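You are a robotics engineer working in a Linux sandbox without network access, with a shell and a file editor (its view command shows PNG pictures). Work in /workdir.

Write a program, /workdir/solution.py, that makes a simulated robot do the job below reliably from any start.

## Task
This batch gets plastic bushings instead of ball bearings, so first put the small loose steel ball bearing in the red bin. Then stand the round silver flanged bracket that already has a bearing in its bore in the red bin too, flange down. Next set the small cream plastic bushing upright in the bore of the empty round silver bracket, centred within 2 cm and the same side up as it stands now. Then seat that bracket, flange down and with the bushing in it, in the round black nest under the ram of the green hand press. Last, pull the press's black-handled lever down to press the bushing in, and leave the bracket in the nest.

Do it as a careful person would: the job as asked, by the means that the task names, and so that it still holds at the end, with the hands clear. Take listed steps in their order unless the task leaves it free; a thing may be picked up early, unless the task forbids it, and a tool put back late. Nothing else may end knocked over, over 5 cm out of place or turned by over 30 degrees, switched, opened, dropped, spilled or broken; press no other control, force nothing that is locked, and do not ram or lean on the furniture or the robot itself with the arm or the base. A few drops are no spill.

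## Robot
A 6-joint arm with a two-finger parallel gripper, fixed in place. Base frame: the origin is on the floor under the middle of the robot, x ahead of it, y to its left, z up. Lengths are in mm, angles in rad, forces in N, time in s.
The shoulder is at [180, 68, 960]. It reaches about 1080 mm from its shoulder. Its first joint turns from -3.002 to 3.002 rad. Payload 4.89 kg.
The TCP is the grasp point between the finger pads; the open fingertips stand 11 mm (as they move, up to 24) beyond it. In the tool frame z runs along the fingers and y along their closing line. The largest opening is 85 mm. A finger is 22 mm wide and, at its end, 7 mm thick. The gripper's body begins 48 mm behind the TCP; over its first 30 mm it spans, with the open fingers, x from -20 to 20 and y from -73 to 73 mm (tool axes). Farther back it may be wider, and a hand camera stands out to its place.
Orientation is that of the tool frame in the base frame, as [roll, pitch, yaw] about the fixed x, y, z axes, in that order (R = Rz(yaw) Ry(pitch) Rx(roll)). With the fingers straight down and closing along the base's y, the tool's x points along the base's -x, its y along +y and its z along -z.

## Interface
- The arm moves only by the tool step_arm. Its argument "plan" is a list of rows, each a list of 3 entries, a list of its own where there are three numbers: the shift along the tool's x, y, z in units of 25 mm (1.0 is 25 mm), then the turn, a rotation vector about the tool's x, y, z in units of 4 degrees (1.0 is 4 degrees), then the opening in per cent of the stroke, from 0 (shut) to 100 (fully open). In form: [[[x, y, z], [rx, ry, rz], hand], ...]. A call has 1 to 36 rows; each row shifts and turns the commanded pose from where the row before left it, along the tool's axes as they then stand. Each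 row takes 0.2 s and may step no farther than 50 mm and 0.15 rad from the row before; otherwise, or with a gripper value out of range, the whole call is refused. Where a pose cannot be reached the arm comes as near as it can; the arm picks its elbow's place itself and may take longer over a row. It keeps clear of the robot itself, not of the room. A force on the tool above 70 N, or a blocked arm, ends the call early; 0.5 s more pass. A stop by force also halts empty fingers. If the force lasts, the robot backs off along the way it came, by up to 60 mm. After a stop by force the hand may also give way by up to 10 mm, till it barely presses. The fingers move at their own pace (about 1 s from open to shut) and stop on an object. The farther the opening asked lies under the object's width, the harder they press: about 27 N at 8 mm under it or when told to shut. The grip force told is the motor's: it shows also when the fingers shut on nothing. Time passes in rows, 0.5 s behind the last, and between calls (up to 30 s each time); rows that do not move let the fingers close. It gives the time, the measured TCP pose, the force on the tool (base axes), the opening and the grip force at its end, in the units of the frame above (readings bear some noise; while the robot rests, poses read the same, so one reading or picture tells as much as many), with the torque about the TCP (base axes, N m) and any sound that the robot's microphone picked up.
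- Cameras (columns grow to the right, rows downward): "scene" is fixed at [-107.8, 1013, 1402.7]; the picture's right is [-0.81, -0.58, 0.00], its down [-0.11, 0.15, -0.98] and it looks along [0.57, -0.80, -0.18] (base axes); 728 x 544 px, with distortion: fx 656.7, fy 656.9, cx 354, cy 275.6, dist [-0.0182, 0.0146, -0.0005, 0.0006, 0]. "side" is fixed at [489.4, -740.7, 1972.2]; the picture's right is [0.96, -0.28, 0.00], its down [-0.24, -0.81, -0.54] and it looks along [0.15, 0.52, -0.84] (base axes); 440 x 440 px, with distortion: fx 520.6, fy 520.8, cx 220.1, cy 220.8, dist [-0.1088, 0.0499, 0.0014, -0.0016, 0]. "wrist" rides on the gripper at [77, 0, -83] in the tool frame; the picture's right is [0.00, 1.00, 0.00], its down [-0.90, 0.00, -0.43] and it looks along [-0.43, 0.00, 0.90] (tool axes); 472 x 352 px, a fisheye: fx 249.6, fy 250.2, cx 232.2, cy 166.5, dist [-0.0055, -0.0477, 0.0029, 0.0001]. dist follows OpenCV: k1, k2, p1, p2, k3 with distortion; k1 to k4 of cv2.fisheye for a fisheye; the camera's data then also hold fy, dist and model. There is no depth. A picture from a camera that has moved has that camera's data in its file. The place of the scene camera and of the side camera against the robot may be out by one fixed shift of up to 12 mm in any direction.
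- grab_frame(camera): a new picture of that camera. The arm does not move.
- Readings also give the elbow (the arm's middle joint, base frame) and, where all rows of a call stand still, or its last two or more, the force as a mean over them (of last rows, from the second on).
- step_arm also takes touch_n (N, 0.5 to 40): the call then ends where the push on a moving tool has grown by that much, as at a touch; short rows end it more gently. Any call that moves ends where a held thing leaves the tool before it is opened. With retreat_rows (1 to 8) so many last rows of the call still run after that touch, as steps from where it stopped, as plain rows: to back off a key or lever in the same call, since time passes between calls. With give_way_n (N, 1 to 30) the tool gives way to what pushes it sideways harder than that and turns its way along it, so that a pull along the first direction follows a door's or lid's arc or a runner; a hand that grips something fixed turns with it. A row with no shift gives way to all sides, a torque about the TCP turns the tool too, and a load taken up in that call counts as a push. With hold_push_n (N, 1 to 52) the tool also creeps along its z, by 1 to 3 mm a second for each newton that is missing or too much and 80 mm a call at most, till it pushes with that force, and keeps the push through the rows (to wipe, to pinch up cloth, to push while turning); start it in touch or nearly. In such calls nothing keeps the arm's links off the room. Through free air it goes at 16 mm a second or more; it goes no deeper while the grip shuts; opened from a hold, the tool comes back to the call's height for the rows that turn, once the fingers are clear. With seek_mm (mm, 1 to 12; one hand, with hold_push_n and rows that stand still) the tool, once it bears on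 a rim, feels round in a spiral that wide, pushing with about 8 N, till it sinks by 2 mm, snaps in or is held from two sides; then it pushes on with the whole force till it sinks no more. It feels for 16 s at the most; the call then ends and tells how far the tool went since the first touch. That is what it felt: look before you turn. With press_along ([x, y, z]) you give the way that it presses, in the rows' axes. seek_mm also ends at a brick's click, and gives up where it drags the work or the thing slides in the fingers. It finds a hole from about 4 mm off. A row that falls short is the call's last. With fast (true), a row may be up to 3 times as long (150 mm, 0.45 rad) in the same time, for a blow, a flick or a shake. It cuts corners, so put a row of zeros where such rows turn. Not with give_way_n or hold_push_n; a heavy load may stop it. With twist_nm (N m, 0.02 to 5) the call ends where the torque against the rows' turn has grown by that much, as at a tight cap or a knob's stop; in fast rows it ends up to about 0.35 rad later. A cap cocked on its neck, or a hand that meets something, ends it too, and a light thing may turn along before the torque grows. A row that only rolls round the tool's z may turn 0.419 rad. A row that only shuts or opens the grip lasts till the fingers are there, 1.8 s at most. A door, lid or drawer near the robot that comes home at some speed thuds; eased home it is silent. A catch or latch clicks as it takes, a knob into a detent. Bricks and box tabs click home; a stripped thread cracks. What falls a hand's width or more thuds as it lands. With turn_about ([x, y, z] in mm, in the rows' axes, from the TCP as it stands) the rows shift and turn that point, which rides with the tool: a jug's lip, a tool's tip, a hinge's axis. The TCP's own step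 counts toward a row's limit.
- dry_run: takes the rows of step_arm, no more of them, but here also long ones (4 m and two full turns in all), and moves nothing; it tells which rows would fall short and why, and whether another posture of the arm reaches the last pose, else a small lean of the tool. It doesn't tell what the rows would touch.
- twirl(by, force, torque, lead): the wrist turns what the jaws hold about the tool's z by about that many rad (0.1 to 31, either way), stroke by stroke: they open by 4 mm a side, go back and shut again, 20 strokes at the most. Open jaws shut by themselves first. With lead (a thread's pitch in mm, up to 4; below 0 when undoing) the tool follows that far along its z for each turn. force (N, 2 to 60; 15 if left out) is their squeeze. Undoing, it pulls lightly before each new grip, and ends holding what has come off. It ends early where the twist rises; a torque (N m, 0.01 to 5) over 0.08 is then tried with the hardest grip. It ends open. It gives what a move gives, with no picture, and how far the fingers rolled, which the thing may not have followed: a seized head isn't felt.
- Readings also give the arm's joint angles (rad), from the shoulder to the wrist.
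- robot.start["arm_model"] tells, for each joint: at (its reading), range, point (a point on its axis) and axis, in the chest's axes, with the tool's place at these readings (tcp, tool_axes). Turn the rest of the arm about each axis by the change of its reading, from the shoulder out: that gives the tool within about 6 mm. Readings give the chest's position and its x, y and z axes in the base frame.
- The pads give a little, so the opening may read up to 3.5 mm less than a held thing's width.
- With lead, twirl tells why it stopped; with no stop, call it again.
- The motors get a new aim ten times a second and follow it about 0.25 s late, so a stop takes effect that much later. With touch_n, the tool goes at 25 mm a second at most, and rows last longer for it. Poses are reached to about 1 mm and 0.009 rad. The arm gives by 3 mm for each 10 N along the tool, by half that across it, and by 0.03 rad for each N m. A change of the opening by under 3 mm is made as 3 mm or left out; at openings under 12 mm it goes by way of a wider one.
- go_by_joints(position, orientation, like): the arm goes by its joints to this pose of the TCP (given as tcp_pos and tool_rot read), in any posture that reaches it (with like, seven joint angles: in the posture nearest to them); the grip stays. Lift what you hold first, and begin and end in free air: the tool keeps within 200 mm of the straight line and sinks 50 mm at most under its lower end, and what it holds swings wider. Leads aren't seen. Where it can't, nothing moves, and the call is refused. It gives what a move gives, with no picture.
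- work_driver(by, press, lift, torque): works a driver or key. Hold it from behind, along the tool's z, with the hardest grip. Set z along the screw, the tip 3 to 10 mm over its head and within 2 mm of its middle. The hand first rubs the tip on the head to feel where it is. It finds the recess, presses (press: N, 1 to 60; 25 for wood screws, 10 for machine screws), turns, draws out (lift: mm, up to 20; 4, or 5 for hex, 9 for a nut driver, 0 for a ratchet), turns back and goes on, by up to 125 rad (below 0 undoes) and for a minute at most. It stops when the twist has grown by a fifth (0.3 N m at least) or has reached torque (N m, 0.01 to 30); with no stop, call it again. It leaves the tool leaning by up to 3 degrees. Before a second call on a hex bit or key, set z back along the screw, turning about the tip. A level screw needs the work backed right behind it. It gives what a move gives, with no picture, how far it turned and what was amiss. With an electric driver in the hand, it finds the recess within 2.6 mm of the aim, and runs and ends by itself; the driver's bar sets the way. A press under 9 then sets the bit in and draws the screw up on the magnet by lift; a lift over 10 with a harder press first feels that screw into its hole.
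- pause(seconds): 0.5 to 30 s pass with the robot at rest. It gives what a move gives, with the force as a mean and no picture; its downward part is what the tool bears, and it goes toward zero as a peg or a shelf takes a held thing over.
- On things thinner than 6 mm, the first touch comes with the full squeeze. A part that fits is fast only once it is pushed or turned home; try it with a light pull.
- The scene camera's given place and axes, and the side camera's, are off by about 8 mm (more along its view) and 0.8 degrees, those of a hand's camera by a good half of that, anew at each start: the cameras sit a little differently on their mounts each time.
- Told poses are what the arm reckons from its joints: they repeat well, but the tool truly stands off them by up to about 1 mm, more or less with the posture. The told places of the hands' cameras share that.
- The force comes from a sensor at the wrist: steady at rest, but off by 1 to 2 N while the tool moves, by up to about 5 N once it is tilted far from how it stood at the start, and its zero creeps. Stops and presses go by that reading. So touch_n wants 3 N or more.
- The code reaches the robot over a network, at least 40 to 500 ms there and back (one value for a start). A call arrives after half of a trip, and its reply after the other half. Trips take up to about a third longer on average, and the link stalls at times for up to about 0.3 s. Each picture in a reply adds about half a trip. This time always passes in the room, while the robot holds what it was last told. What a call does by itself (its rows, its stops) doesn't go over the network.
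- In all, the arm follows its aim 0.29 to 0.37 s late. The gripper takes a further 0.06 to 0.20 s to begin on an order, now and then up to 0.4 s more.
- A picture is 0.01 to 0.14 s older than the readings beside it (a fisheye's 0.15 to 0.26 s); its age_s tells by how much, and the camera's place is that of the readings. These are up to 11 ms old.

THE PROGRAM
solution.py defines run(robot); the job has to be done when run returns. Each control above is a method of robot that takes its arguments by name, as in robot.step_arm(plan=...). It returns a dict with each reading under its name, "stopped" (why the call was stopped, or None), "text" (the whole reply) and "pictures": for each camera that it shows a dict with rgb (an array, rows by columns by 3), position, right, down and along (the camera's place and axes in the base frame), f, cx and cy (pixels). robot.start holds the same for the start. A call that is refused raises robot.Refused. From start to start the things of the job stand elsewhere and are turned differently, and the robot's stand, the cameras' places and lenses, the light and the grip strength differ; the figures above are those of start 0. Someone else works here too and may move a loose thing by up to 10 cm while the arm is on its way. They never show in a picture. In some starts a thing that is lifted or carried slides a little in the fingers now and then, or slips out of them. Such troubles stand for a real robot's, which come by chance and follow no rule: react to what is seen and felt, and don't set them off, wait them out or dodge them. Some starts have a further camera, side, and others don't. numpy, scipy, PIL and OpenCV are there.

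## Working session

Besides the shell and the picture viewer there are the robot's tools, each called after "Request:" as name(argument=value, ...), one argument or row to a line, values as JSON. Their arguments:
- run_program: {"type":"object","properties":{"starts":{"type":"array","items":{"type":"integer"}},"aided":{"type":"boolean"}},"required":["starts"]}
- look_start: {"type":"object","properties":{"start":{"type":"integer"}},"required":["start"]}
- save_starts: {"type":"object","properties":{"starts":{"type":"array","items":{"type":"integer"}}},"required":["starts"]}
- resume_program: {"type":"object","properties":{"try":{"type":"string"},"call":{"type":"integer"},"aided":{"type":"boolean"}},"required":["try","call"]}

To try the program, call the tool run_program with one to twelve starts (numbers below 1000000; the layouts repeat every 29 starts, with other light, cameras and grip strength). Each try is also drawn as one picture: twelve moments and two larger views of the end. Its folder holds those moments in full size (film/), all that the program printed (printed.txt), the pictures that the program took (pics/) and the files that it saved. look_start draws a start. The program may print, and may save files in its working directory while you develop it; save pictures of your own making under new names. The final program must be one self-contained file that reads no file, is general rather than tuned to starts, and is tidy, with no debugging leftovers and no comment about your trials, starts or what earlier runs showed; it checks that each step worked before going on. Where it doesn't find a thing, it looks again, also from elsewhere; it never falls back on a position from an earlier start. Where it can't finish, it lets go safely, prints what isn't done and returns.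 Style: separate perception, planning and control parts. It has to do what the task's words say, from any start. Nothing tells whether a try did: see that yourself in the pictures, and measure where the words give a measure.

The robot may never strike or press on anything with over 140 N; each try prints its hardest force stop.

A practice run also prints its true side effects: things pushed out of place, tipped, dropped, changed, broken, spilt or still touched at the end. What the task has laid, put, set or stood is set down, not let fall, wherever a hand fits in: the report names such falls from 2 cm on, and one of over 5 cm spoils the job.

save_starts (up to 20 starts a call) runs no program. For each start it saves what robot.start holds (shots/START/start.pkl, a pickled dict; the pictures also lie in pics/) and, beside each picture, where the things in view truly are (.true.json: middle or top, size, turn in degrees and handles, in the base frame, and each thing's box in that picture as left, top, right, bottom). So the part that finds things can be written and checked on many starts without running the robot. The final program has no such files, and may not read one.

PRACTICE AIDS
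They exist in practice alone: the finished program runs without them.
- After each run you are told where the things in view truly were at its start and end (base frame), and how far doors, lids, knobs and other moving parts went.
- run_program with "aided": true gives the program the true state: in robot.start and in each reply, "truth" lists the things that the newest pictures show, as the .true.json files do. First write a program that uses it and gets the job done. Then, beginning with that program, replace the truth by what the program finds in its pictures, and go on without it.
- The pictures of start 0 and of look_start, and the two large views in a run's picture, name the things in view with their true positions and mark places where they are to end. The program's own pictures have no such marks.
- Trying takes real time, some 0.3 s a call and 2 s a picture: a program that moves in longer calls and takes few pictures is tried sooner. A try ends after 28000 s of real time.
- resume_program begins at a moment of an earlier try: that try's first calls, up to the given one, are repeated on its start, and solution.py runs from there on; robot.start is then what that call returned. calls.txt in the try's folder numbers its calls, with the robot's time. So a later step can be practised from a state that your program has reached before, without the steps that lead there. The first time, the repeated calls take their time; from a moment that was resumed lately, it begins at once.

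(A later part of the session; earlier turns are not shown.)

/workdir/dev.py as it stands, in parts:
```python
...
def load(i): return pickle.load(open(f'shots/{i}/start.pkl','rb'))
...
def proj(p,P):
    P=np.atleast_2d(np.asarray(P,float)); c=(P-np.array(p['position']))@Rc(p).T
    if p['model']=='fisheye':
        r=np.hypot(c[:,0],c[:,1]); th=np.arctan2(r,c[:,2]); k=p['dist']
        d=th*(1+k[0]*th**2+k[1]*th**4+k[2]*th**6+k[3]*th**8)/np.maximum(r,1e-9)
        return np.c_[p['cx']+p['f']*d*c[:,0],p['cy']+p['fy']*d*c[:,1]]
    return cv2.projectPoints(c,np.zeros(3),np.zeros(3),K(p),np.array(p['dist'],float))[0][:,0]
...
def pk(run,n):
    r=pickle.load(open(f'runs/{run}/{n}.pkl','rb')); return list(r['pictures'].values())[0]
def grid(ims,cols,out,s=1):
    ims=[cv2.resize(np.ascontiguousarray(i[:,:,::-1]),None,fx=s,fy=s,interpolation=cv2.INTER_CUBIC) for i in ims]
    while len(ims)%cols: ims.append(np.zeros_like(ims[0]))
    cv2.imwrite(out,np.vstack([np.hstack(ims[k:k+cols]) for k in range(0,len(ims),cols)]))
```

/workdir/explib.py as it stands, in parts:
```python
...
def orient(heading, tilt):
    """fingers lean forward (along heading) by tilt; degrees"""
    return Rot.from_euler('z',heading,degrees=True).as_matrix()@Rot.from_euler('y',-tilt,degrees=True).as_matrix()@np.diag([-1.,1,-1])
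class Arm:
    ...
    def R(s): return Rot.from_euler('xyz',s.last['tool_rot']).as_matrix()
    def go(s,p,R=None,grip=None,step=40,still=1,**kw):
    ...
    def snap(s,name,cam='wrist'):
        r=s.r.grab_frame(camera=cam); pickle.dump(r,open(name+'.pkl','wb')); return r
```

View /workdir/v/a.png

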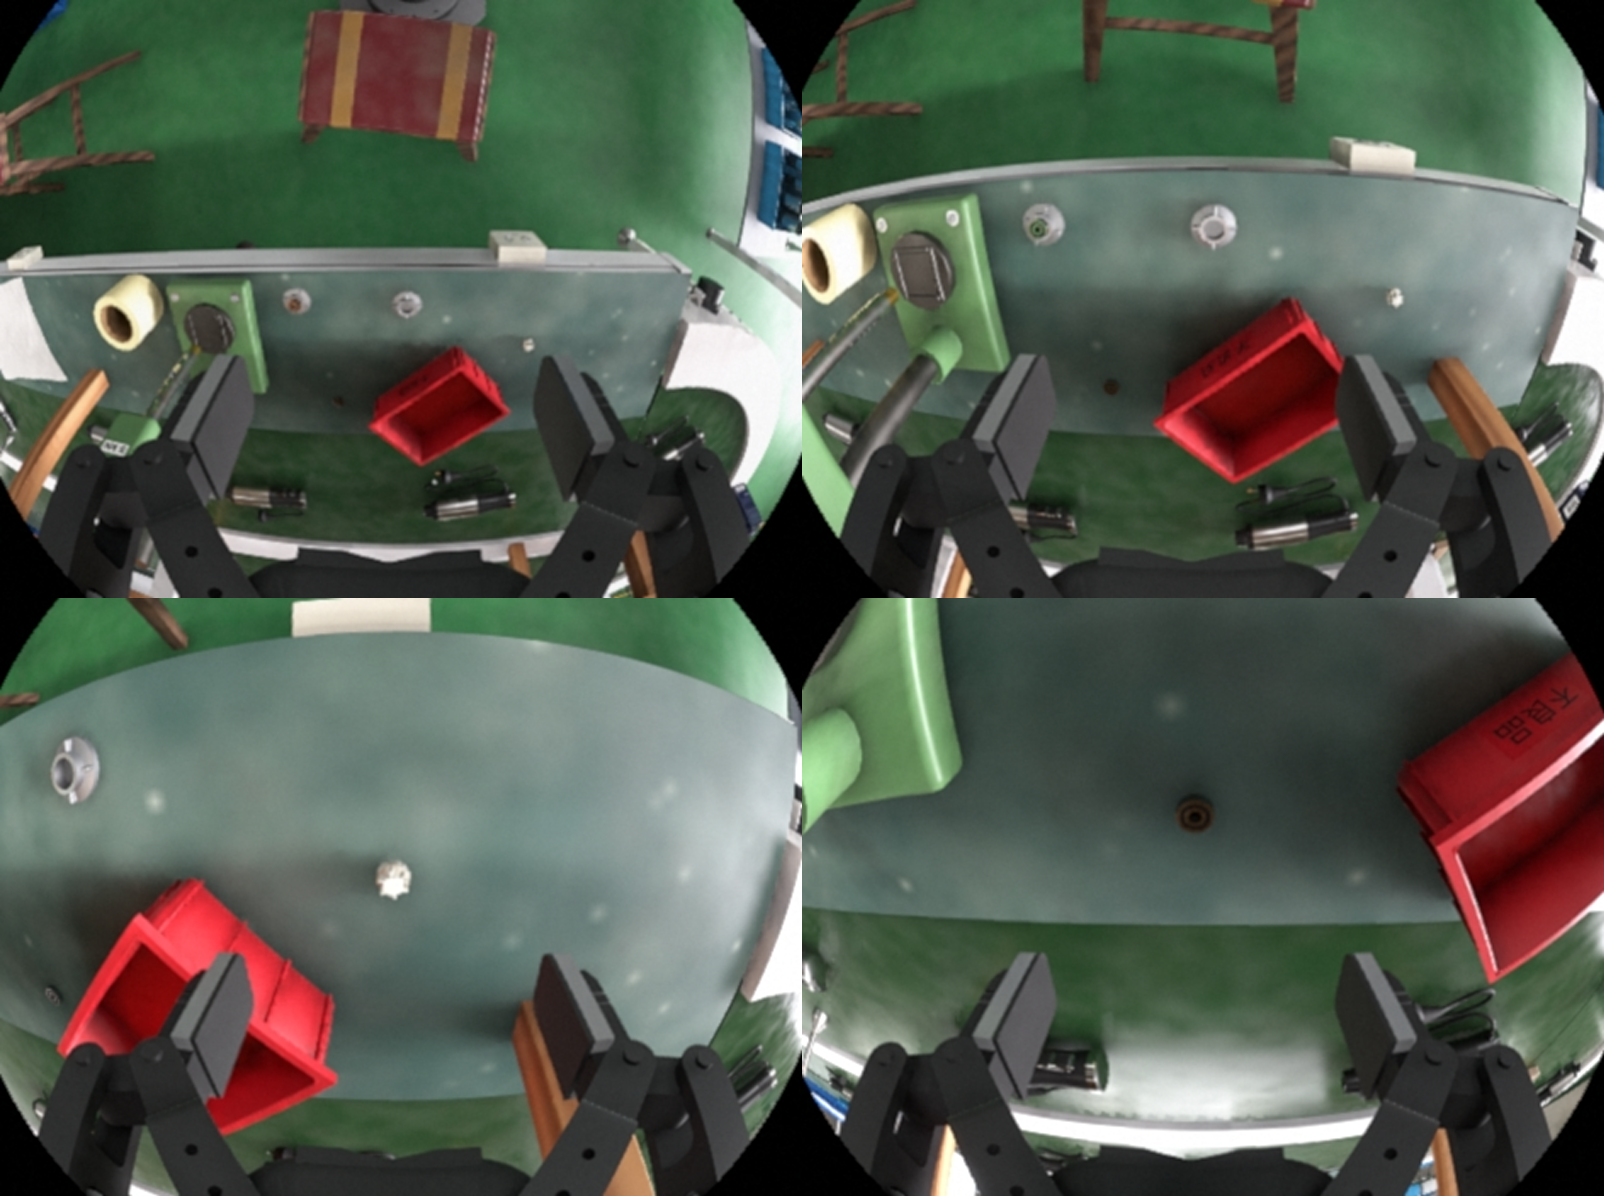

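View /workdir/v/b.png

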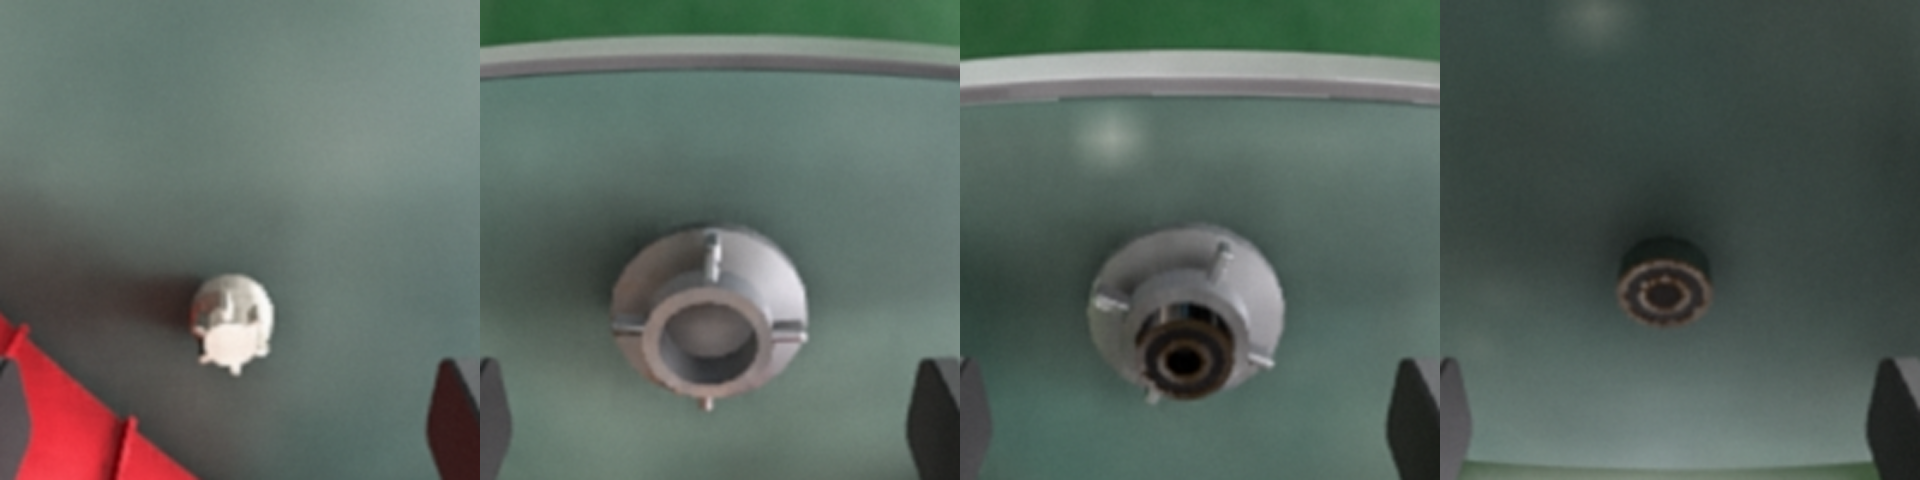

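View /workdir/v/c.png

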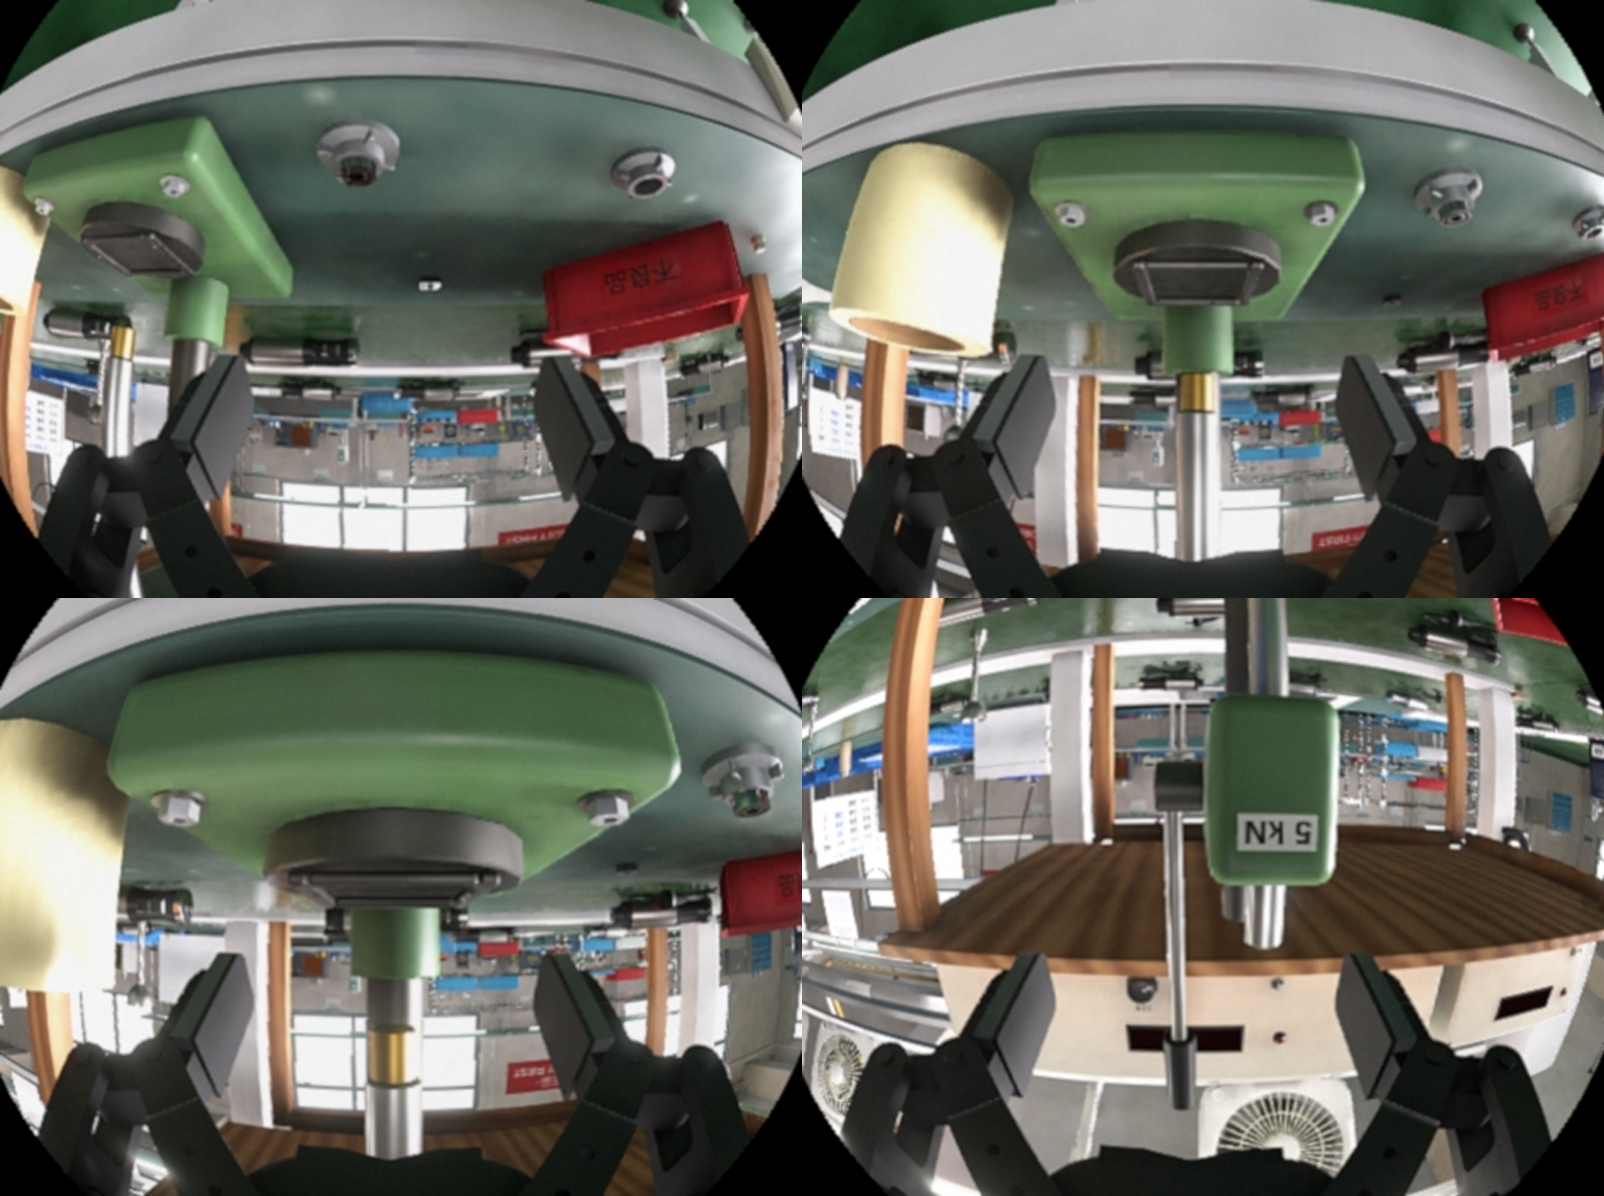

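```bash
cd /workdir; cat explib.py > solution.py; cat >> solution.py <<'E'
def run(robot):
    a=Arm(robot); c=robot.start['pictures']['scene']
    h=np.degrees(np.arctan2(c['right'][1],c['right'][0]))
    d=np.array([c['along'][0],c['along'][1],0]); d/=np.linalg.norm(d)
    p=np.array(c['position'])+d*330+[0,0,-170]
    def s(n):
        r=a.snap(n,'scene'); pickle.dump((a.p,a.R,a.last['gripper_width'],a.last['joint angles']),open(n+'_pose.pkl','wb'))
    a.go(p,orient(h,0)); s('g0')
    a.go(p,orient(h,0),grip=0,still=7); s('g1')
    a.go(p,orient(h-90,0)); s('g2')
    a.go(p,orient(h-90,0),grip=33,still=7); s('g3')
    a.go(p,orient(h-90,0),grip=100,still=7); s('g4')
    a.go(p,orient(h,0)); a.go(p,orient(h+90,0)); s('g5')
    a.go(p+[0,0,-150],orient(h,0)); s('g6')
    for g in (0,10,20,30,40,50,60,70,80,90):
        a.go(a.p,grip=g,still=6)
E
```

```text
(no output)
```

Request:
run_program(
  starts=[24],
  aided=true,
)

```text
start 24: the program ran to its end; ended at 55 s after 25 calls; force stops 0; side effects: none; picture: runs/004_start24/film.png
truly, at the start (base frame, mm): ball bearing middle [625.0, 621.0, 754.0], turned 39.0 degrees; red reject bin middle [734.0, 502.0, 787.0], turned 153.0 degrees; loaded bearing bracket middle [557.0, 420.0, 758.0], turned 36.0 degrees; red reject bin top [734.0, 502.0, 753.0], turned 153.0 degrees; drive coupling middle [332.0, 599.0, 758.0], turned 140.0 degrees; bearing bracket middle [472.0, 598.0, 758.0], turned 112.0 degrees; line press nest top [792.0, 255.0, 800.0], turned -45.0 degrees; line press lever middle [872.0, 258.0, 1265.0], turned to -0.0 degrees (shut 0.0, open 100.0)
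truly, at the end (base frame, mm): ball bearing middle [625.0, 621.0, 754.0], turned 39.0 degrees; red reject bin middle [734.0, 502.0, 787.0], turned 153.0 degrees; loaded bearing bracket middle [557.0, 420.0, 758.0], turned 36.0 degrees; red reject bin top [734.0, 502.0, 753.0], turned 153.0 degrees; drive coupling middle [332.0, 599.0, 758.0], turned 140.0 degrees; bearing bracket middle [472.0, 598.0, 758.0], turned 112.0 degrees; line press nest top [792.0, 255.0, 800.0], turned -45.0 degrees; line press lever middle [872.0, 258.0, 1265.0], turned to -0.0 degrees (shut 0.0, open 100.0)
truly, parts that move: line press lever turns from 0 (shut) to 100 (open) degrees: -0 at the start, -0 to -0 on the way, -0 at the end
go [ 474.3 -193.2 1404.2] -> [474.0, -193.9, 1403.9] rot err [-0.0016 -0.      0.0001] F [0.4, -0.2, 0.7] w 85.2 None [] t 2.4
go [ 474.3 -193.2 1404.2] -> [474.2, -192.6, 1404.0] rot err [-0.0016 -0.002   0.    ] F [0.1, -0.3, 0.5] w 0.0 None [] t 5.3
go [ 474.3 -193.2 1404.2] -> [474.2, -192.7, 1404.2] rot err [-0.0006 -0.002  -0.0017] F [0.3, -0.5, 0.0] w 0.0 None [] t 9.5
go [ 474.3 -193.2 1404.2] -> [474.2, -192.6, 1404.2] rot err [ 0.0006 -0.002   0.0053] F [0.2, -0.2, -0.1] w 28.0 None [] t 12.5
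go [ 474.3 -193.2 1404.2] -> [474.6, -193.8, 1404.3] rot err [ 0.0004 -0.002  -0.0037] F [-0.1, -0.1, 0.3] w 85.2 None [] t 15.6
go [ 474.3 -193.2 1404.2] -> [474.2, -193.4, 1404.5] rot err [-0.0006  0.002   0.0031] F [0.1, -0.8, 0.7] w 85.2 None [] t 19.7
go [ 474.3 -193.2 1404.2] -> [474.2, -193.5, 1404.0] rot err [-0.0016  0.002  -0.0033] F [0.1, -0.2, 0.0] w 85.2 None [] t 23.4
go [ 474.3 -193.2 1254.2] -> [474.2, -192.8, 1254.8] rot err [-0.0046 -0.      0.0001] F [-0.1, -0.4, 1.0] w 85.2 None [] t 27.6
go [ 474.2 -192.8 1254.8] -> [474.2, -192.8, 1254.8] rot err [0. 0. 0.] F [-0.1, -0.3, 0.7] w 0.0 None [] t 31.6
go [ 474.2 -192.8 1254.8] -> [474.2, -192.8, 1254.8] rot err [0. 0. 0.] F [-0.1, -0.3, 0.7] w 8.0 None [] t 34.1
go [ 474.2 -192.8 1254.8] -> [474.2, -192.8, 1254.8] rot err [0. 0. 0.] F [-0.2, -0.1, 1.0] w 16.8 None [] t 36.6
go [ 474.2 -192.8 1254.8] -> [474.2, -192.8, 1254.8] rot err [0. 0. 0.] F [-0.2, -0.2, 1.1] w 26.0 None [] t 39.1
go [ 474.2 -192.8 1254.8] -> [474.2, -192.8, 1254.8] rot err [0. 0. 0.] F [0.0, -0.3, 0.9] w 34.0 None [] t 41.6
go [ 474.2 -192.8 1254.8] -> [474.2, -192.8, 1254.8] rot err [0. 0. 0.] F [-0.1, -0.4, 1.0] w 42.8 None [] t 44.1
go [ 474.2 -192.8 1254.8] -> [474.2, -192.8, 1254.8] rot err [0. 0. 0.] F [0.1, -0.3, 1.0] w 50.8 None [] t 47.1
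go [ 474.2 -192.8 1254.8] -> [474.2, -192.8, 1254.8] rot err [0. 0. 0.] F [-0.1, -0.5, 1.0] w 60.0 None [] t 49.6
go [ 474.2 -192.8 1254.8] -> [474.2, -192.8, 1254.8] rot err [0. 0. 0.] F [-0.2, -0.4, 1.1] w 68.0 None [] t 52.1
go [ 474.2 -192.8 1254.8] -> [474.2, -192.8, 1254.8] rot err [0. 0. 0.] F [-0.2, -0.4, 1.0] w 76.8 None [] t 54.7
```

```bash
cd /workdir; cat >> dev.py <<'E'
def planeview(p,o,ex,ey,xr,yr,s,step=20,img=None):
    xs=np.arange(xr[0],xr[1],1/s); ys=np.arange(yr[0],yr[1],1/s)
    X,Y=np.meshgrid(xs,ys); P=np.array(o,float)+X.reshape(-1,1)*np.array(ex)+Y.reshape(-1,1)*np.array(ey)
    uv=proj(p,P).astype(np.float32).reshape(*X.shape,2)
    im=cv2.remap(p['rgb'] if img is None else img,uv[...,0],uv[...,1],cv2.INTER_CUBIC)
    if step:
        for x in range(-2000,2000,step):
            if xr[0]<=x<xr[1]:
                c=int((x-xr[0])*s); im[::4,c]=(255,255,0); cv2.putText(im,str(x),(c+1,10),0,0.35,(255,0,0),1)
            if yr[0]<=x<yr[1]:
                c=int((x-yr[0])*s); im[c,::4]=(255,255,0); cv2.putText(im,str(x),(0,c-1),0,0.35,(255,0,0),1)
    return im
E
python3 - <<'E'
from dev import *
r='004_start24'; ims=[]
for n,ax in (('g0',0),('g1',0),('g3',1),('g4',1)):
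    p=pk(r,n); t,R,w,q=pickle.load(open(f'runs/{r}/{n}_pose.pkl','rb'))
    g=(255*(p['rgb']/255.)**0.6).astype(np.uint8)
    ims.append(planeview(p,t,R[:,ax],R[:,2],(-110,130) if ax==0 else (-120,120),(-220,50),3,img=g))
grid(ims,2,'v/a.png')
E
```

```text
(no output)
```

View /workdir/v/a.png

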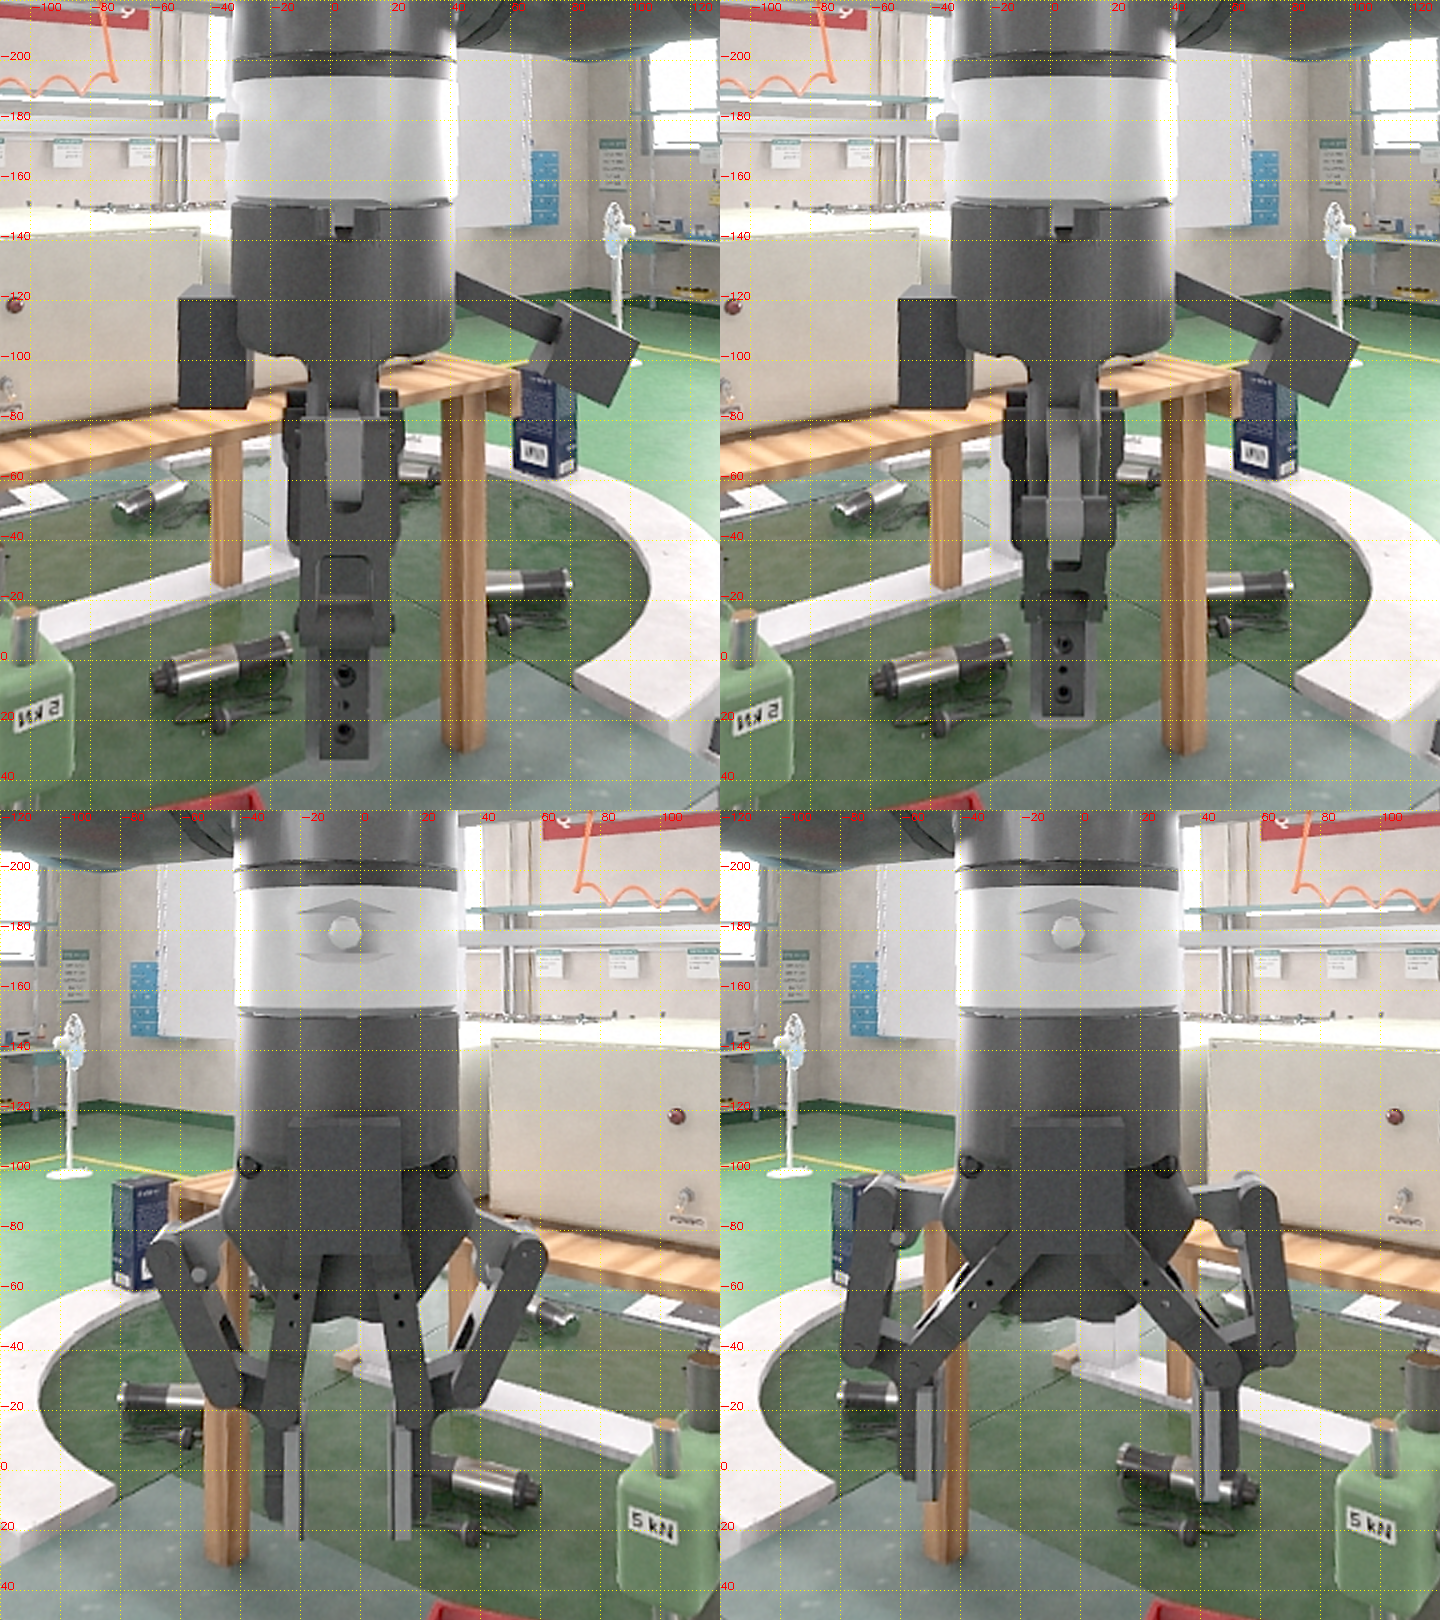

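```bash
cd /workdir; cat explib.py > solution.py; cat >> solution.py <<'E'
def run(robot):
    a=Arm(robot); T={t['name']+('_top' if 'top' in t else ''):t for t in robot.start['truth']}
    def raw(rows,**k):
        a.last=robot.step_arm(plan=rows,**k); L=a.last; print('   raw',L['tcp_pos'],L['tool_rot'],L['ft_force'],L['gripper_width'],L['grasp_force'],L['stopped'],L['t']); return L
    a.go([600,-50,1100],orient(0,0)); a.go([720,60,850])
    for i in range(6): raw([[[0,0.012,0],[0,0,0],100]])
    for i in range(4): raw([[[0,-0.012,0],[0,0,0],100]])
    for i in range(6): raw([[[0,(-1)**i,0],[0,0,0],100]])
    for g in (100,45,30,0):
        a.go([720,60,785],grip=g,still=6)
        r=a.go([720,60,750],step=2,still=0,touch_n=4); print(r['text'])
        a.last=robot.pause(seconds=0.5); print('pause',a.last['tcp_pos'],a.last['ft_force'])
        raw([[[0,0,-0.4],[0,0,0],g]])
    b=T['bearing bracket']; c=b['centre']
    for dy,z in ((45,12),(45,7),(0,13),(0,10),(0,7),(20,10),(45,1.5)):
        h=b['yaw']-90+dy
        a.go([c[0],c[1],810],orient(h,0),grip=70,still=4)
        a.go([c[0],c[1],750+z+23],step=10)
        print('bracket',dy,z); raw([[[0,0,0],[0,0,0],0]]); raw([[[0,0,0],[0,0,0],70]])
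    a.go([c[0],c[1],830])
    b=T['drive coupling']; c=b['centre']
    a.go([c[0],c[1],830],orient(0,0),grip=45)
    for dy,z in ((0,11),(15,11),(30,11),(30,2)):
        a.go([c[0],c[1],750+z+23],orient(dy,0),step=10)
        print('bush',dy,z); raw([[[0,0,0],[0,0,0],0]]); raw([[[0,0,0],[0,0,0],45]])
    a.go([c[0],c[1],830])
E
```

```text
(no output)
```

Request:
run_program(
  starts=[29],
  aided=true,
)

```text
start 29: the program ran to its end; ended at 127 s after 77 calls; force stops 0; side effects: none; picture: runs/005_start29/film.png
truly, at the start (base frame, mm): ball bearing middle [925.0, -164.0, 754.0], turned 40.0 degrees; red reject bin middle [909.0, 27.0, 787.0], turned -49.0 degrees; loaded bearing bracket middle [703.0, -221.0, 758.0], turned 66.0 degrees; red reject bin top [909.0, 27.0, 753.0], turned -49.0 degrees; drive coupling middle [793.0, 190.0, 758.0], turned 129.0 degrees; bearing bracket middle [709.0, -33.0, 758.0], turned 88.0 degrees; line press nest top [740.0, -380.0, 800.0], turned -90.0 degrees; line press lever middle [799.0, -434.0, 1265.0], turned to -0.0 degrees (shut 0.0, open 100.0)
truly, at the end (base frame, mm): ball bearing middle [925.0, -164.0, 754.0], turned 40.0 degrees; red reject bin middle [909.0, 27.0, 787.0], turned -49.0 degrees; loaded bearing bracket middle [703.0, -221.0, 758.0], turned 66.0 degrees; red reject bin top [909.0, 27.0, 753.0], turned -49.0 degrees; drive coupling middle [793.0, 189.0, 758.0], turned 128.0 degrees; bearing bracket middle [709.0, -34.0, 758.0], turned 85.0 degrees; line press nest top [740.0, -380.0, 800.0], turned -90.0 degrees; line press lever middle [799.0, -434.0, 1265.0], turned to -0.0 degrees (shut 0.0, open 100.0); mains plug middle [1159.0, 64.0, 756.0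], turned 10.0 degrees; mains cord middle [1195.0, 118.0, 745.0]; ball bearing middle [703.0, -221.0, 768.0], slid to 0.0 (shut 0.0, open 6.0)
truly, parts that move: line press lever turns from 0 (shut) to 100 (open) degrees: -0 at the start, -0 to -0 on the way, -0 at the end; line press ram slides from 0 (shut) to 40 (open) mm: 0 at the start, 0 to 0 on the way, 0 at the end; ball bearing slides from 0 (shut) to 6 (open) mm: 0 at the start, 0 to 0 on the way, 0 at the end
   raw [708.8, -33.4, 780.0] [3.14, 0.0, 3.107] [0.0, -0.5, 0.6] 60.0 0.1 None 88.6
go [709. -33. 810.] -> [708.9, -32.6, 809.8] rot err [-0.0016 -0.002   0.0036] F [0.2, 0.0, -0.3] w 60.0 None [] t 90.8
go [709. -33. 783.] -> [709.6, -33.7, 783.3] rot err [0. 0. 0.] F [0.2, 0.1, 0.3] w 60.0 None [] t 92.5
bracket 20 10
   raw [709.3, -33.2, 783.4] [3.14, 0.002, -2.831] [0.0, -0.1, 0.2] 28.3 22.8 None 94.1
   raw [709.4, -33.2, 783.4] [3.14, 0.002, -2.831] [0.1, 0.0, 0.1] 60.0 0.0 None 95.8
go [709. -33. 810.] -> [709.0, -33.1, 810.1] rot err [-0.0016 -0.003   0.0019] F [0.2, -0.1, -0.5] w 60.0 None [] t 98.2
go [709.  -33.  774.5] -> [709.4, -33.1, 774.1] rot err [0. 0. 0.] F [0.2, -0.3, 0.7] w 60.0 None [] t 100.0
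bracket 45 1.5
   raw [709.5, -33.2, 777.1] [-3.141, 0.0, -2.393] [2.7, -0.7, 6.0] 30.8 22.9 None 101.7
   raw [709.5, -33.2, 777.2] [-3.141, 0.0, -2.393] [-0.2, -0.3, -0.1] 60.0 0.0 None 103.5
go [709. -33. 830.] -> [708.2, -32.9, 826.8] rot err [0. 0. 0.] F [0.0, -0.5, -0.3] w 60.0 None [] t 105.0
go [793. 190. 830.] -> [792.3, 190.7, 830.4] rot err [-0.0016  0.     -0.0016] F [0.0, -0.7, 0.7] w 38.0 None [] t 107.4
go [793. 190. 784.] -> [792.8, 189.9, 783.4] rot err [-0.0016  0.     -0.0016] F [0.1, -0.2, 0.6] w 38.0 None [] t 109.4
bush 0 11
   raw [792.7, 189.8, 783.4] [-3.14, 0.002, -3.14] [0.1, -0.3, 0.4] 19.6 22.7 None 110.9
   raw [792.7, 189.8, 783.4] [-3.14, 0.002, -3.14] [0.1, -0.6, 0.3] 38.8 0.1 None 112.3
go [793. 190. 784.] -> [793.4, 189.9, 783.5] rot err [ 0.0016 -0.002   0.0052] F [0.0, -0.4, 0.2] w 38.8 None [] t 114.0
bush 15 11
   raw [793.4, 189.9, 783.4] [-3.14, 0.002, -2.885] [0.1, -0.3, 0.2] 18.4 22.9 None 115.4
   raw [793.4, 189.9, 783.5] [-3.14, 0.002, -2.885] [-0.1, -0.6, 0.3] 38.4 0.1 None 116.9
go [793. 190. 784.] -> [793.6, 190.4, 784.7] rot err [-0.0036  0.004  -0.005 ] F [0.4, -0.3, -0.3] w 38.4 None [] t 118.5
bush 30 11
   raw [793.7, 190.3, 784.6] [3.138, -0.004, -2.615] [0.2, -0.2, -0.6] 19.6 22.7 None 120.1
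   raw [793.6, 190.3, 784.6] [3.138, -0.004, -2.615] [0.2, -0.5, -0.2] 38.4 0.0 None 121.6
go [793. 190. 775.] -> [792.7, 189.6, 774.7] rot err [-0.0036  0.004  -0.003 ] F [-0.1, -0.5, 0.4] w 38.4 None [] t 122.8
bush 30 2
   raw [792.5, 189.6, 774.6] [-3.14, 0.002, -2.615] [0.2, 0.2, 0.5] 19.6 23.2 None 124.5
   raw [792.5, 189.6, 774.7] [-3.14, 0.002, -2.615] [0.1, -0.4, 0.2] 38.4 0.1 None 125.9
go [793. 190. 830.] -> [793.3, 190.1, 829.9] rot err [0. 0. 0.] F [0.1, -0.5, 0.0] w 38.4 None [] t 127.3
```

```bash
cd /workdir; cat runs/*start29/printed.txt | grep -v -e chest -e elbow -e joint -e tool_rot -e '^t:' | cut -c1-150
```

```text
go [ 600  -50 1100] -> [599.4, -50.4, 1100.7] rot err [-0.0004  0.002  -0.0006] F [0.0, -0.2, 0.6] w 85.1 None [] t 3.8
go [720  60 850] -> [720.0, 60.0, 850.0] rot err [0. 0. 0.] F [0.3, -0.5, 0.6] w 85.1 None [] t 6.5
   raw [720.0, 59.9, 850.2] [-3.142, 0.0, -3.141] [0.1, -0.2, 0.5] 85.1 0.1 None 7.5
   raw [720.5, 60.7, 850.2] [-3.142, 0.0, -3.141] [-0.1, -0.2, 0.4] 85.1 0.1 None 8.5
   raw [720.5, 60.6, 850.4] [-3.142, 0.0, -3.141] [0.0, -0.2, 0.2] 85.1 0.0 None 9.6
   raw [720.0, 61.4, 850.3] [-3.142, 0.0, -3.141] [0.3, -0.6, 0.7] 85.1 0.0 None 10.6
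   raw [720.0, 61.5, 850.3] [-3.142, 0.0, -3.141] [0.2, -0.4, 0.7] 85.1 0.1 None 11.7
   raw [720.0, 61.5, 850.3] [-3.142, 0.0, -3.141] [0.1, -0.2, 0.8] 85.1 0.0 None 12.7
   raw [720.0, 61.5, 850.3] [-3.142, 0.0, -3.141] [0.1, -0.4, 0.6] 85.1 0.1 None 13.7
   raw [720.0, 61.5, 850.3] [-3.142, 0.0, -3.141] [0.4, -0.2, 0.8] 85.1 0.1 None 14.9
   raw [720.0, 61.5, 850.3] [-3.142, 0.0, -3.141] [0.3, -0.5, 0.7] 85.1 0.1 None 15.9
   raw [720.6, 60.6, 850.2] [-3.142, 0.0, -3.141] [0.2, -0.1, 0.4] 85.1 0.0 None 17.0
   raw [720.5, 86.0, 850.5] [-3.14, 0.0, 3.14] [0.2, -0.4, -0.3] 85.1 0.0 None 18.0
   raw [720.2, 61.0, 850.2] [3.14, 0.0, -3.141] [0.6, -0.1, 0.2] 85.1 0.0 None 19.1
   raw [720.4, 85.1, 850.6] [-3.14, 0.0, 3.14] [0.2, -0.5, 0.5] 85.1 0.0 None 20.1
   raw [720.0, 61.3, 850.3] [3.14, 0.0, -3.141] [-0.3, 0.3, -0.3] 85.1 0.0 None 21.1
   raw [720.3, 85.6, 850.5] [-3.14, 0.0, 3.14] [0.2, -0.3, 0.1] 85.1 0.2 None 22.2
   raw [720.4, 60.8, 850.1] [3.14, 0.0, -3.141] [0.2, -0.1, 0.5] 85.1 0.1 None 23.2
go [720  60 785] -> [719.7, 59.7, 784.8] rot err [ 0.0012  0.     -0.    ] F [0.5, -0.5, 0.4] w 85.1 None [] t 25.7
go [720  60 750] -> [720.1, 59.9, 760.4] rot err [0. 0. 0.] F [0.4, -0.1, 1.4] w 85.1 stopped in row 15: the force on the tool changed by as much as w
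tcp_pos: [720.1, 59.9, 760.4]
ft_force: [0.4, -0.1, 1.4]
ft_torque: [0.06, 0.05, 0.01]
gripper_width: 85.1
grasp_force: 0.3
stopped in row 15: the force on the tool changed by as much as was asked; the commanded pose now lies on the row's line, as far along as the tool got
pause [720.1, 59.9, 760.3] [0.1, -0.3, 1.0]
   raw [719.9, 59.7, 770.2] [-3.142, 0.0, -3.141] [-0.2, 0.0, -0.3] 85.1 0.1 None 31.6
go [720  60 785] -> [720.1, 59.7, 785.4] rot err [-0.    -0.002 -0.   ] F [0.2, -0.3, -0.5] w 38.4 None [] t 33.9
go [720  60 750] -> [720.2, 59.6, 772.4] rot err [0.    0.002 0.   ] F [0.7, 0.1, 1.0] w 38.4 stopped in row 9: the force on the tool changed by as mu
tcp_pos: [720.2, 59.6, 772.4]
ft_force: [0.7, 0.1, 1.0]
ft_torque: [-0.02, 0.05, 0.01]
gripper_width: 38.4
grasp_force: 0.0
stopped in row 9: the force on the tool changed by as much as was asked; the commanded pose now lies on the row's line, as far along as the tool got
pause [720.2, 59.6, 772.4] [0.4, -0.1, 0.8]
   raw [720.0, 59.7, 782.2] [-3.142, 0.002, -3.141] [0.3, 0.1, -0.6] 38.4 0.1 None 38.5
go [720  60 785] -> [720.0, 60.4, 785.0] rot err [0. 0. 0.] F [0.1, -0.4, -0.7] w 25.3 None [] t 40.7
go [720  60 750] -> [720.1, 60.4, 773.5] rot err [0.    0.002 0.   ] F [0.8, -0.1, 0.7] w 25.3 stopped in row 9: the force on the tool changed by as m
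tcp_pos: [720.1, 60.4, 773.5]
ft_force: [0.8, -0.1, 0.7]
ft_torque: [0.01, 0.07, 0.01]
gripper_width: 25.3
grasp_force: 0.0
stopped in row 9: the force on the tool changed by as much as was asked; the commanded pose now lies on the row's line, as far along as the tool got
pause [720.0, 60.4, 773.5] [0.4, -0.3, 0.5]
   raw [719.9, 60.2, 783.5] [-3.142, 0.002, -3.141] [0.2, -0.1, -0.4] 25.6 0.1 None 45.2
go [720  60 785] -> [719.9, 60.5, 785.0] rot err [0. 0. 0.] F [-0.1, -0.1, -0.1] w 0.0 None [] t 47.5
go [720  60 750] -> [720.2, 60.0, 773.6] rot err [0.    0.002 0.   ] F [0.4, -0.5, 0.9] w 0.0 stopped in row 9: the force on the tool changed by as mu
tcp_pos: [720.2, 60.0, 773.6]
ft_force: [0.4, -0.5, 0.9]
ft_torque: [0.06, 0.01, 0.01]
gripper_width: 0.0
grasp_force: 16.6
stopped in row 9: the force on the tool changed by as much as was asked; the commanded pose now lies on the row's line, as far along as the tool got
pause [720.2, 60.0, 773.6] [0.0, -0.3, 0.5]
   raw [719.8, 60.5, 783.2] [-3.142, 0.0, -3.141] [0.3, 0.0, -0.2] 0.0 16.8 None 52.0
go [709. -33. 810.] -> [709.0, -32.7, 810.3] rot err [-0.0016 -0.002   0.0039] F [0.0, 0.1, 0.2] w 59.3 None [] t 54.9
go [709. -33. 785.] -> [709.4, -33.7, 785.5] rot err [0. 0. 0.] F [0.5, 0.1, 0.9] w 59.3 None [] t 56.5
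bracket 45 12
   raw [709.3, -33.7, 785.5] [3.14, 0.004, -2.395] [0.2, -0.1, 0.9] 30.8 23.0 None 58.1
   raw [709.3, -33.7, 785.6] [3.14, 0.004, -2.395] [0.3, 0.0, 0.8] 60.0 0.2 None 59.8
go [709. -33. 810.] -> [708.8, -32.6, 809.2] rot err [ 0.0036  0.009  -0.0051] F [0.3, -0.3, -0.1] w 60.0 None [] t 61.6
go [709. -33. 780.] -> [709.3, -33.4, 780.8] rot err [0. 0. 0.] F [0.0, 0.0, -0.3] w 60.0 None [] t 63.3
bracket 45 7
   raw [709.0, -33.0, 780.9] [-3.138, -0.009, -2.386] [0.1, 0.0, 0.2] 30.8 22.9 None 65.8
   raw [709.0, -33.0, 780.9] [-3.138, -0.009, -2.386] [-0.2, -0.2, 0.1] 60.0 0.0 None 67.3
go [709. -33. 810.] -> [708.6, -33.3, 809.6] rot err [-0.0016  0.     -0.0003] F [-0.2, -0.3, -0.6] w 60.0 None [] t 70.3
go [709. -33. 786.] -> [709.7, -32.6, 786.2] rot err [0. 0. 0.] F [-0.2, -0.4, 0.5] w 60.0 None [] t 72.0
bracket 0 13
   raw [709.7, -32.6, 786.2] [3.14, 0.0, 3.107] [-0.3, -0.1, 0.7] 30.8 22.9 None 73.6
   raw [709.7, -32.6, 786.2] [3.14, 0.0, 3.107] [-0.2, -0.1, 0.6] 60.0 0.1 None 75.0
go [709. -33. 810.] -> [708.4, -33.1, 810.3] rot err [-0.0016  0.     -0.0003] F [0.2, -0.1, -0.4] w 60.0 None [] t 76.9
go [709. -33. 783.] -> [709.4, -32.4, 782.8] rot err [0. 0. 0.] F [0.1, -0.2, 0.4] w 60.0 None [] t 78.5
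bracket 0 10
   raw [709.4, -32.5, 782.9] [3.14, 0.0, 3.107] [-0.1, -0.3, 0.6] 30.8 22.7 None 80.2
   raw [709.4, -32.5, 782.9] [3.14, 0.0, 3.107] [0.1, 0.0, 0.4] 60.0 0.0 None 81.8
go [709. -33. 810.] -> [709.0, -33.9, 810.1] rot err [-0.0016  0.     -0.0003] F [0.2, -0.4, -0.1] w 60.0 None [] t 83.7
go [709. -33. 780.] -> [708.7, -33.4, 779.9] rot err [0. 0. 0.] F [-0.1, -0.5, 0.9] w 60.0 None [] t 85.5
bracket 0 7
   raw [708.7, -33.4, 780.0] [3.14, 0.0, 3.105] [0.1, -0.2, 0.9] 30.8 22.8 None 87.1
   raw [708.8, -33.4, 780.0] [3.14, 0.0, 3.107] [0.0, -0.5, 0.6] 60.0 0.1 None 88.6
go [709. -33. 810.] -> [708.9, -32.6, 809.8] rot err [-0.0016 -0.002   0.0036] F [0.2, 0.0, -0.3] w 60.0 None [] t 90.8
go [709. -33. 783.] -> [709.6, -33.7, 783.3] rot err [0. 0. 0.] F [0.2, 0.1, 0.3] w 60.0 None [] t 92.5
bracket 20 10
   raw [709.3, -33.2, 783.4] [3.14, 0.002, -2.831] [0.0, -0.1, 0.2] 28.3 22.8 None 94.1
   raw [709.4, -33.2, 783.4] [3.14, 0.002, -2.831] [0.1, 0.0, 0.1] 60.0 0.0 None 95.8
go [709. -33. 810.] -> [709.0, -33.1, 810.1] rot err [-0.0016 -0.003   0.0019] F [0.2, -0.1, -0.5] w 60.0 None [] t 98.2
go [709.  -33.  774.5] -> [709.4, -33.1, 774.1] rot err [0. 0. 0.] F [0.2, -0.3, 0.7] w 60.0 None [] t 100.0
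bracket 45 1.5
   raw [709.5, -33.2, 777.1] [-3.141, 0.0, -2.393] [2.7, -0.7, 6.0] 30.8 22.9 None 101.7
   raw [709.5, -33.2, 777.2] [-3.141, 0.0, -2.393] [-0.2, -0.3, -0.1] 60.0 0.0 None 103.5
go [709. -33. 830.] -> [708.2, -32.9, 826.8] rot err [0. 0. 0.] F [0.0, -0.5, -0.3] w 60.0 None [] t 105.0
go [793. 190. 830.] -> [792.3, 190.7, 830.4] rot err [-0.0016  0.     -0.0016] F [0.0, -0.7, 0.7] w 38.0 None [] t 107.4
go [793. 190. 784.] -> [792.8, 189.9, 783.4] rot err [-0.0016  0.     -0.0016] F [0.1, -0.2, 0.6] w 38.0 None [] t 109.4
bush 0 11
   raw [792.7, 189.8, 783.4] [-3.14, 0.002, -3.14] [0.1, -0.3, 0.4] 19.6 22.7 None 110.9
   raw [792.7, 189.8, 783.4] [-3.14, 0.002, -3.14] [0.1, -0.6, 0.3] 38.8 0.1 None 112.3
go [793. 190. 784.] -> [793.4, 189.9, 783.5] rot err [ 0.0016 -0.002   0.0052] F [0.0, -0.4, 0.2] w 38.8 None [] t 114.0
bush 15 11
   raw [793.4, 189.9, 783.4] [-3.14, 0.002, -2.885] [0.1, -0.3, 0.2] 18.4 22.9 None 115.4
   raw [793.4, 189.9, 783.5] [-3.14, 0.002, -2.885] [-0.1, -0.6, 0.3] 38.4 0.1 None 116.9
go [793. 190. 784.] -> [793.6, 190.4, 784.7] rot err [-0.0036  0.004  -0.005 ] F [0.4, -0.3, -0.3] w 38.4 None [] t 118.5
bush 30 11
   raw [793.7, 190.3, 784.6] [3.138, -0.004, -2.615] [0.2, -0.2, -0.6] 19.6 22.7 None 120.1
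   raw [793.6, 190.3, 784.6] [3.138, -0.004, -2.615] [0.2, -0.5, -0.2] 38.4 0.0 None 121.6
go [793. 190. 775.] -> [792.7, 189.6, 774.7] rot err [-0.0036  0.004  -0.003 ] F [-0.1, -0.5, 0.4] w 38.4 None [] t 122.8
bush 30 2
   raw [792.5, 189.6, 774.6] [-3.14, 0.002, -2.615] [0.2, 0.2, 0.5] 19.6 23.2 None 124.5
   raw [792.5, 189.6, 774.7] [-3.14, 0.002, -2.615] [0.1, -0.4, 0.2] 38.4 0.1 None 125.9
go [793. 190. 830.] -> [793.3, 190.1, 829.9] rot err [0. 0. 0.] F [0.1, -0.5, 0.0] w 38.4 None [] t 127.3
```

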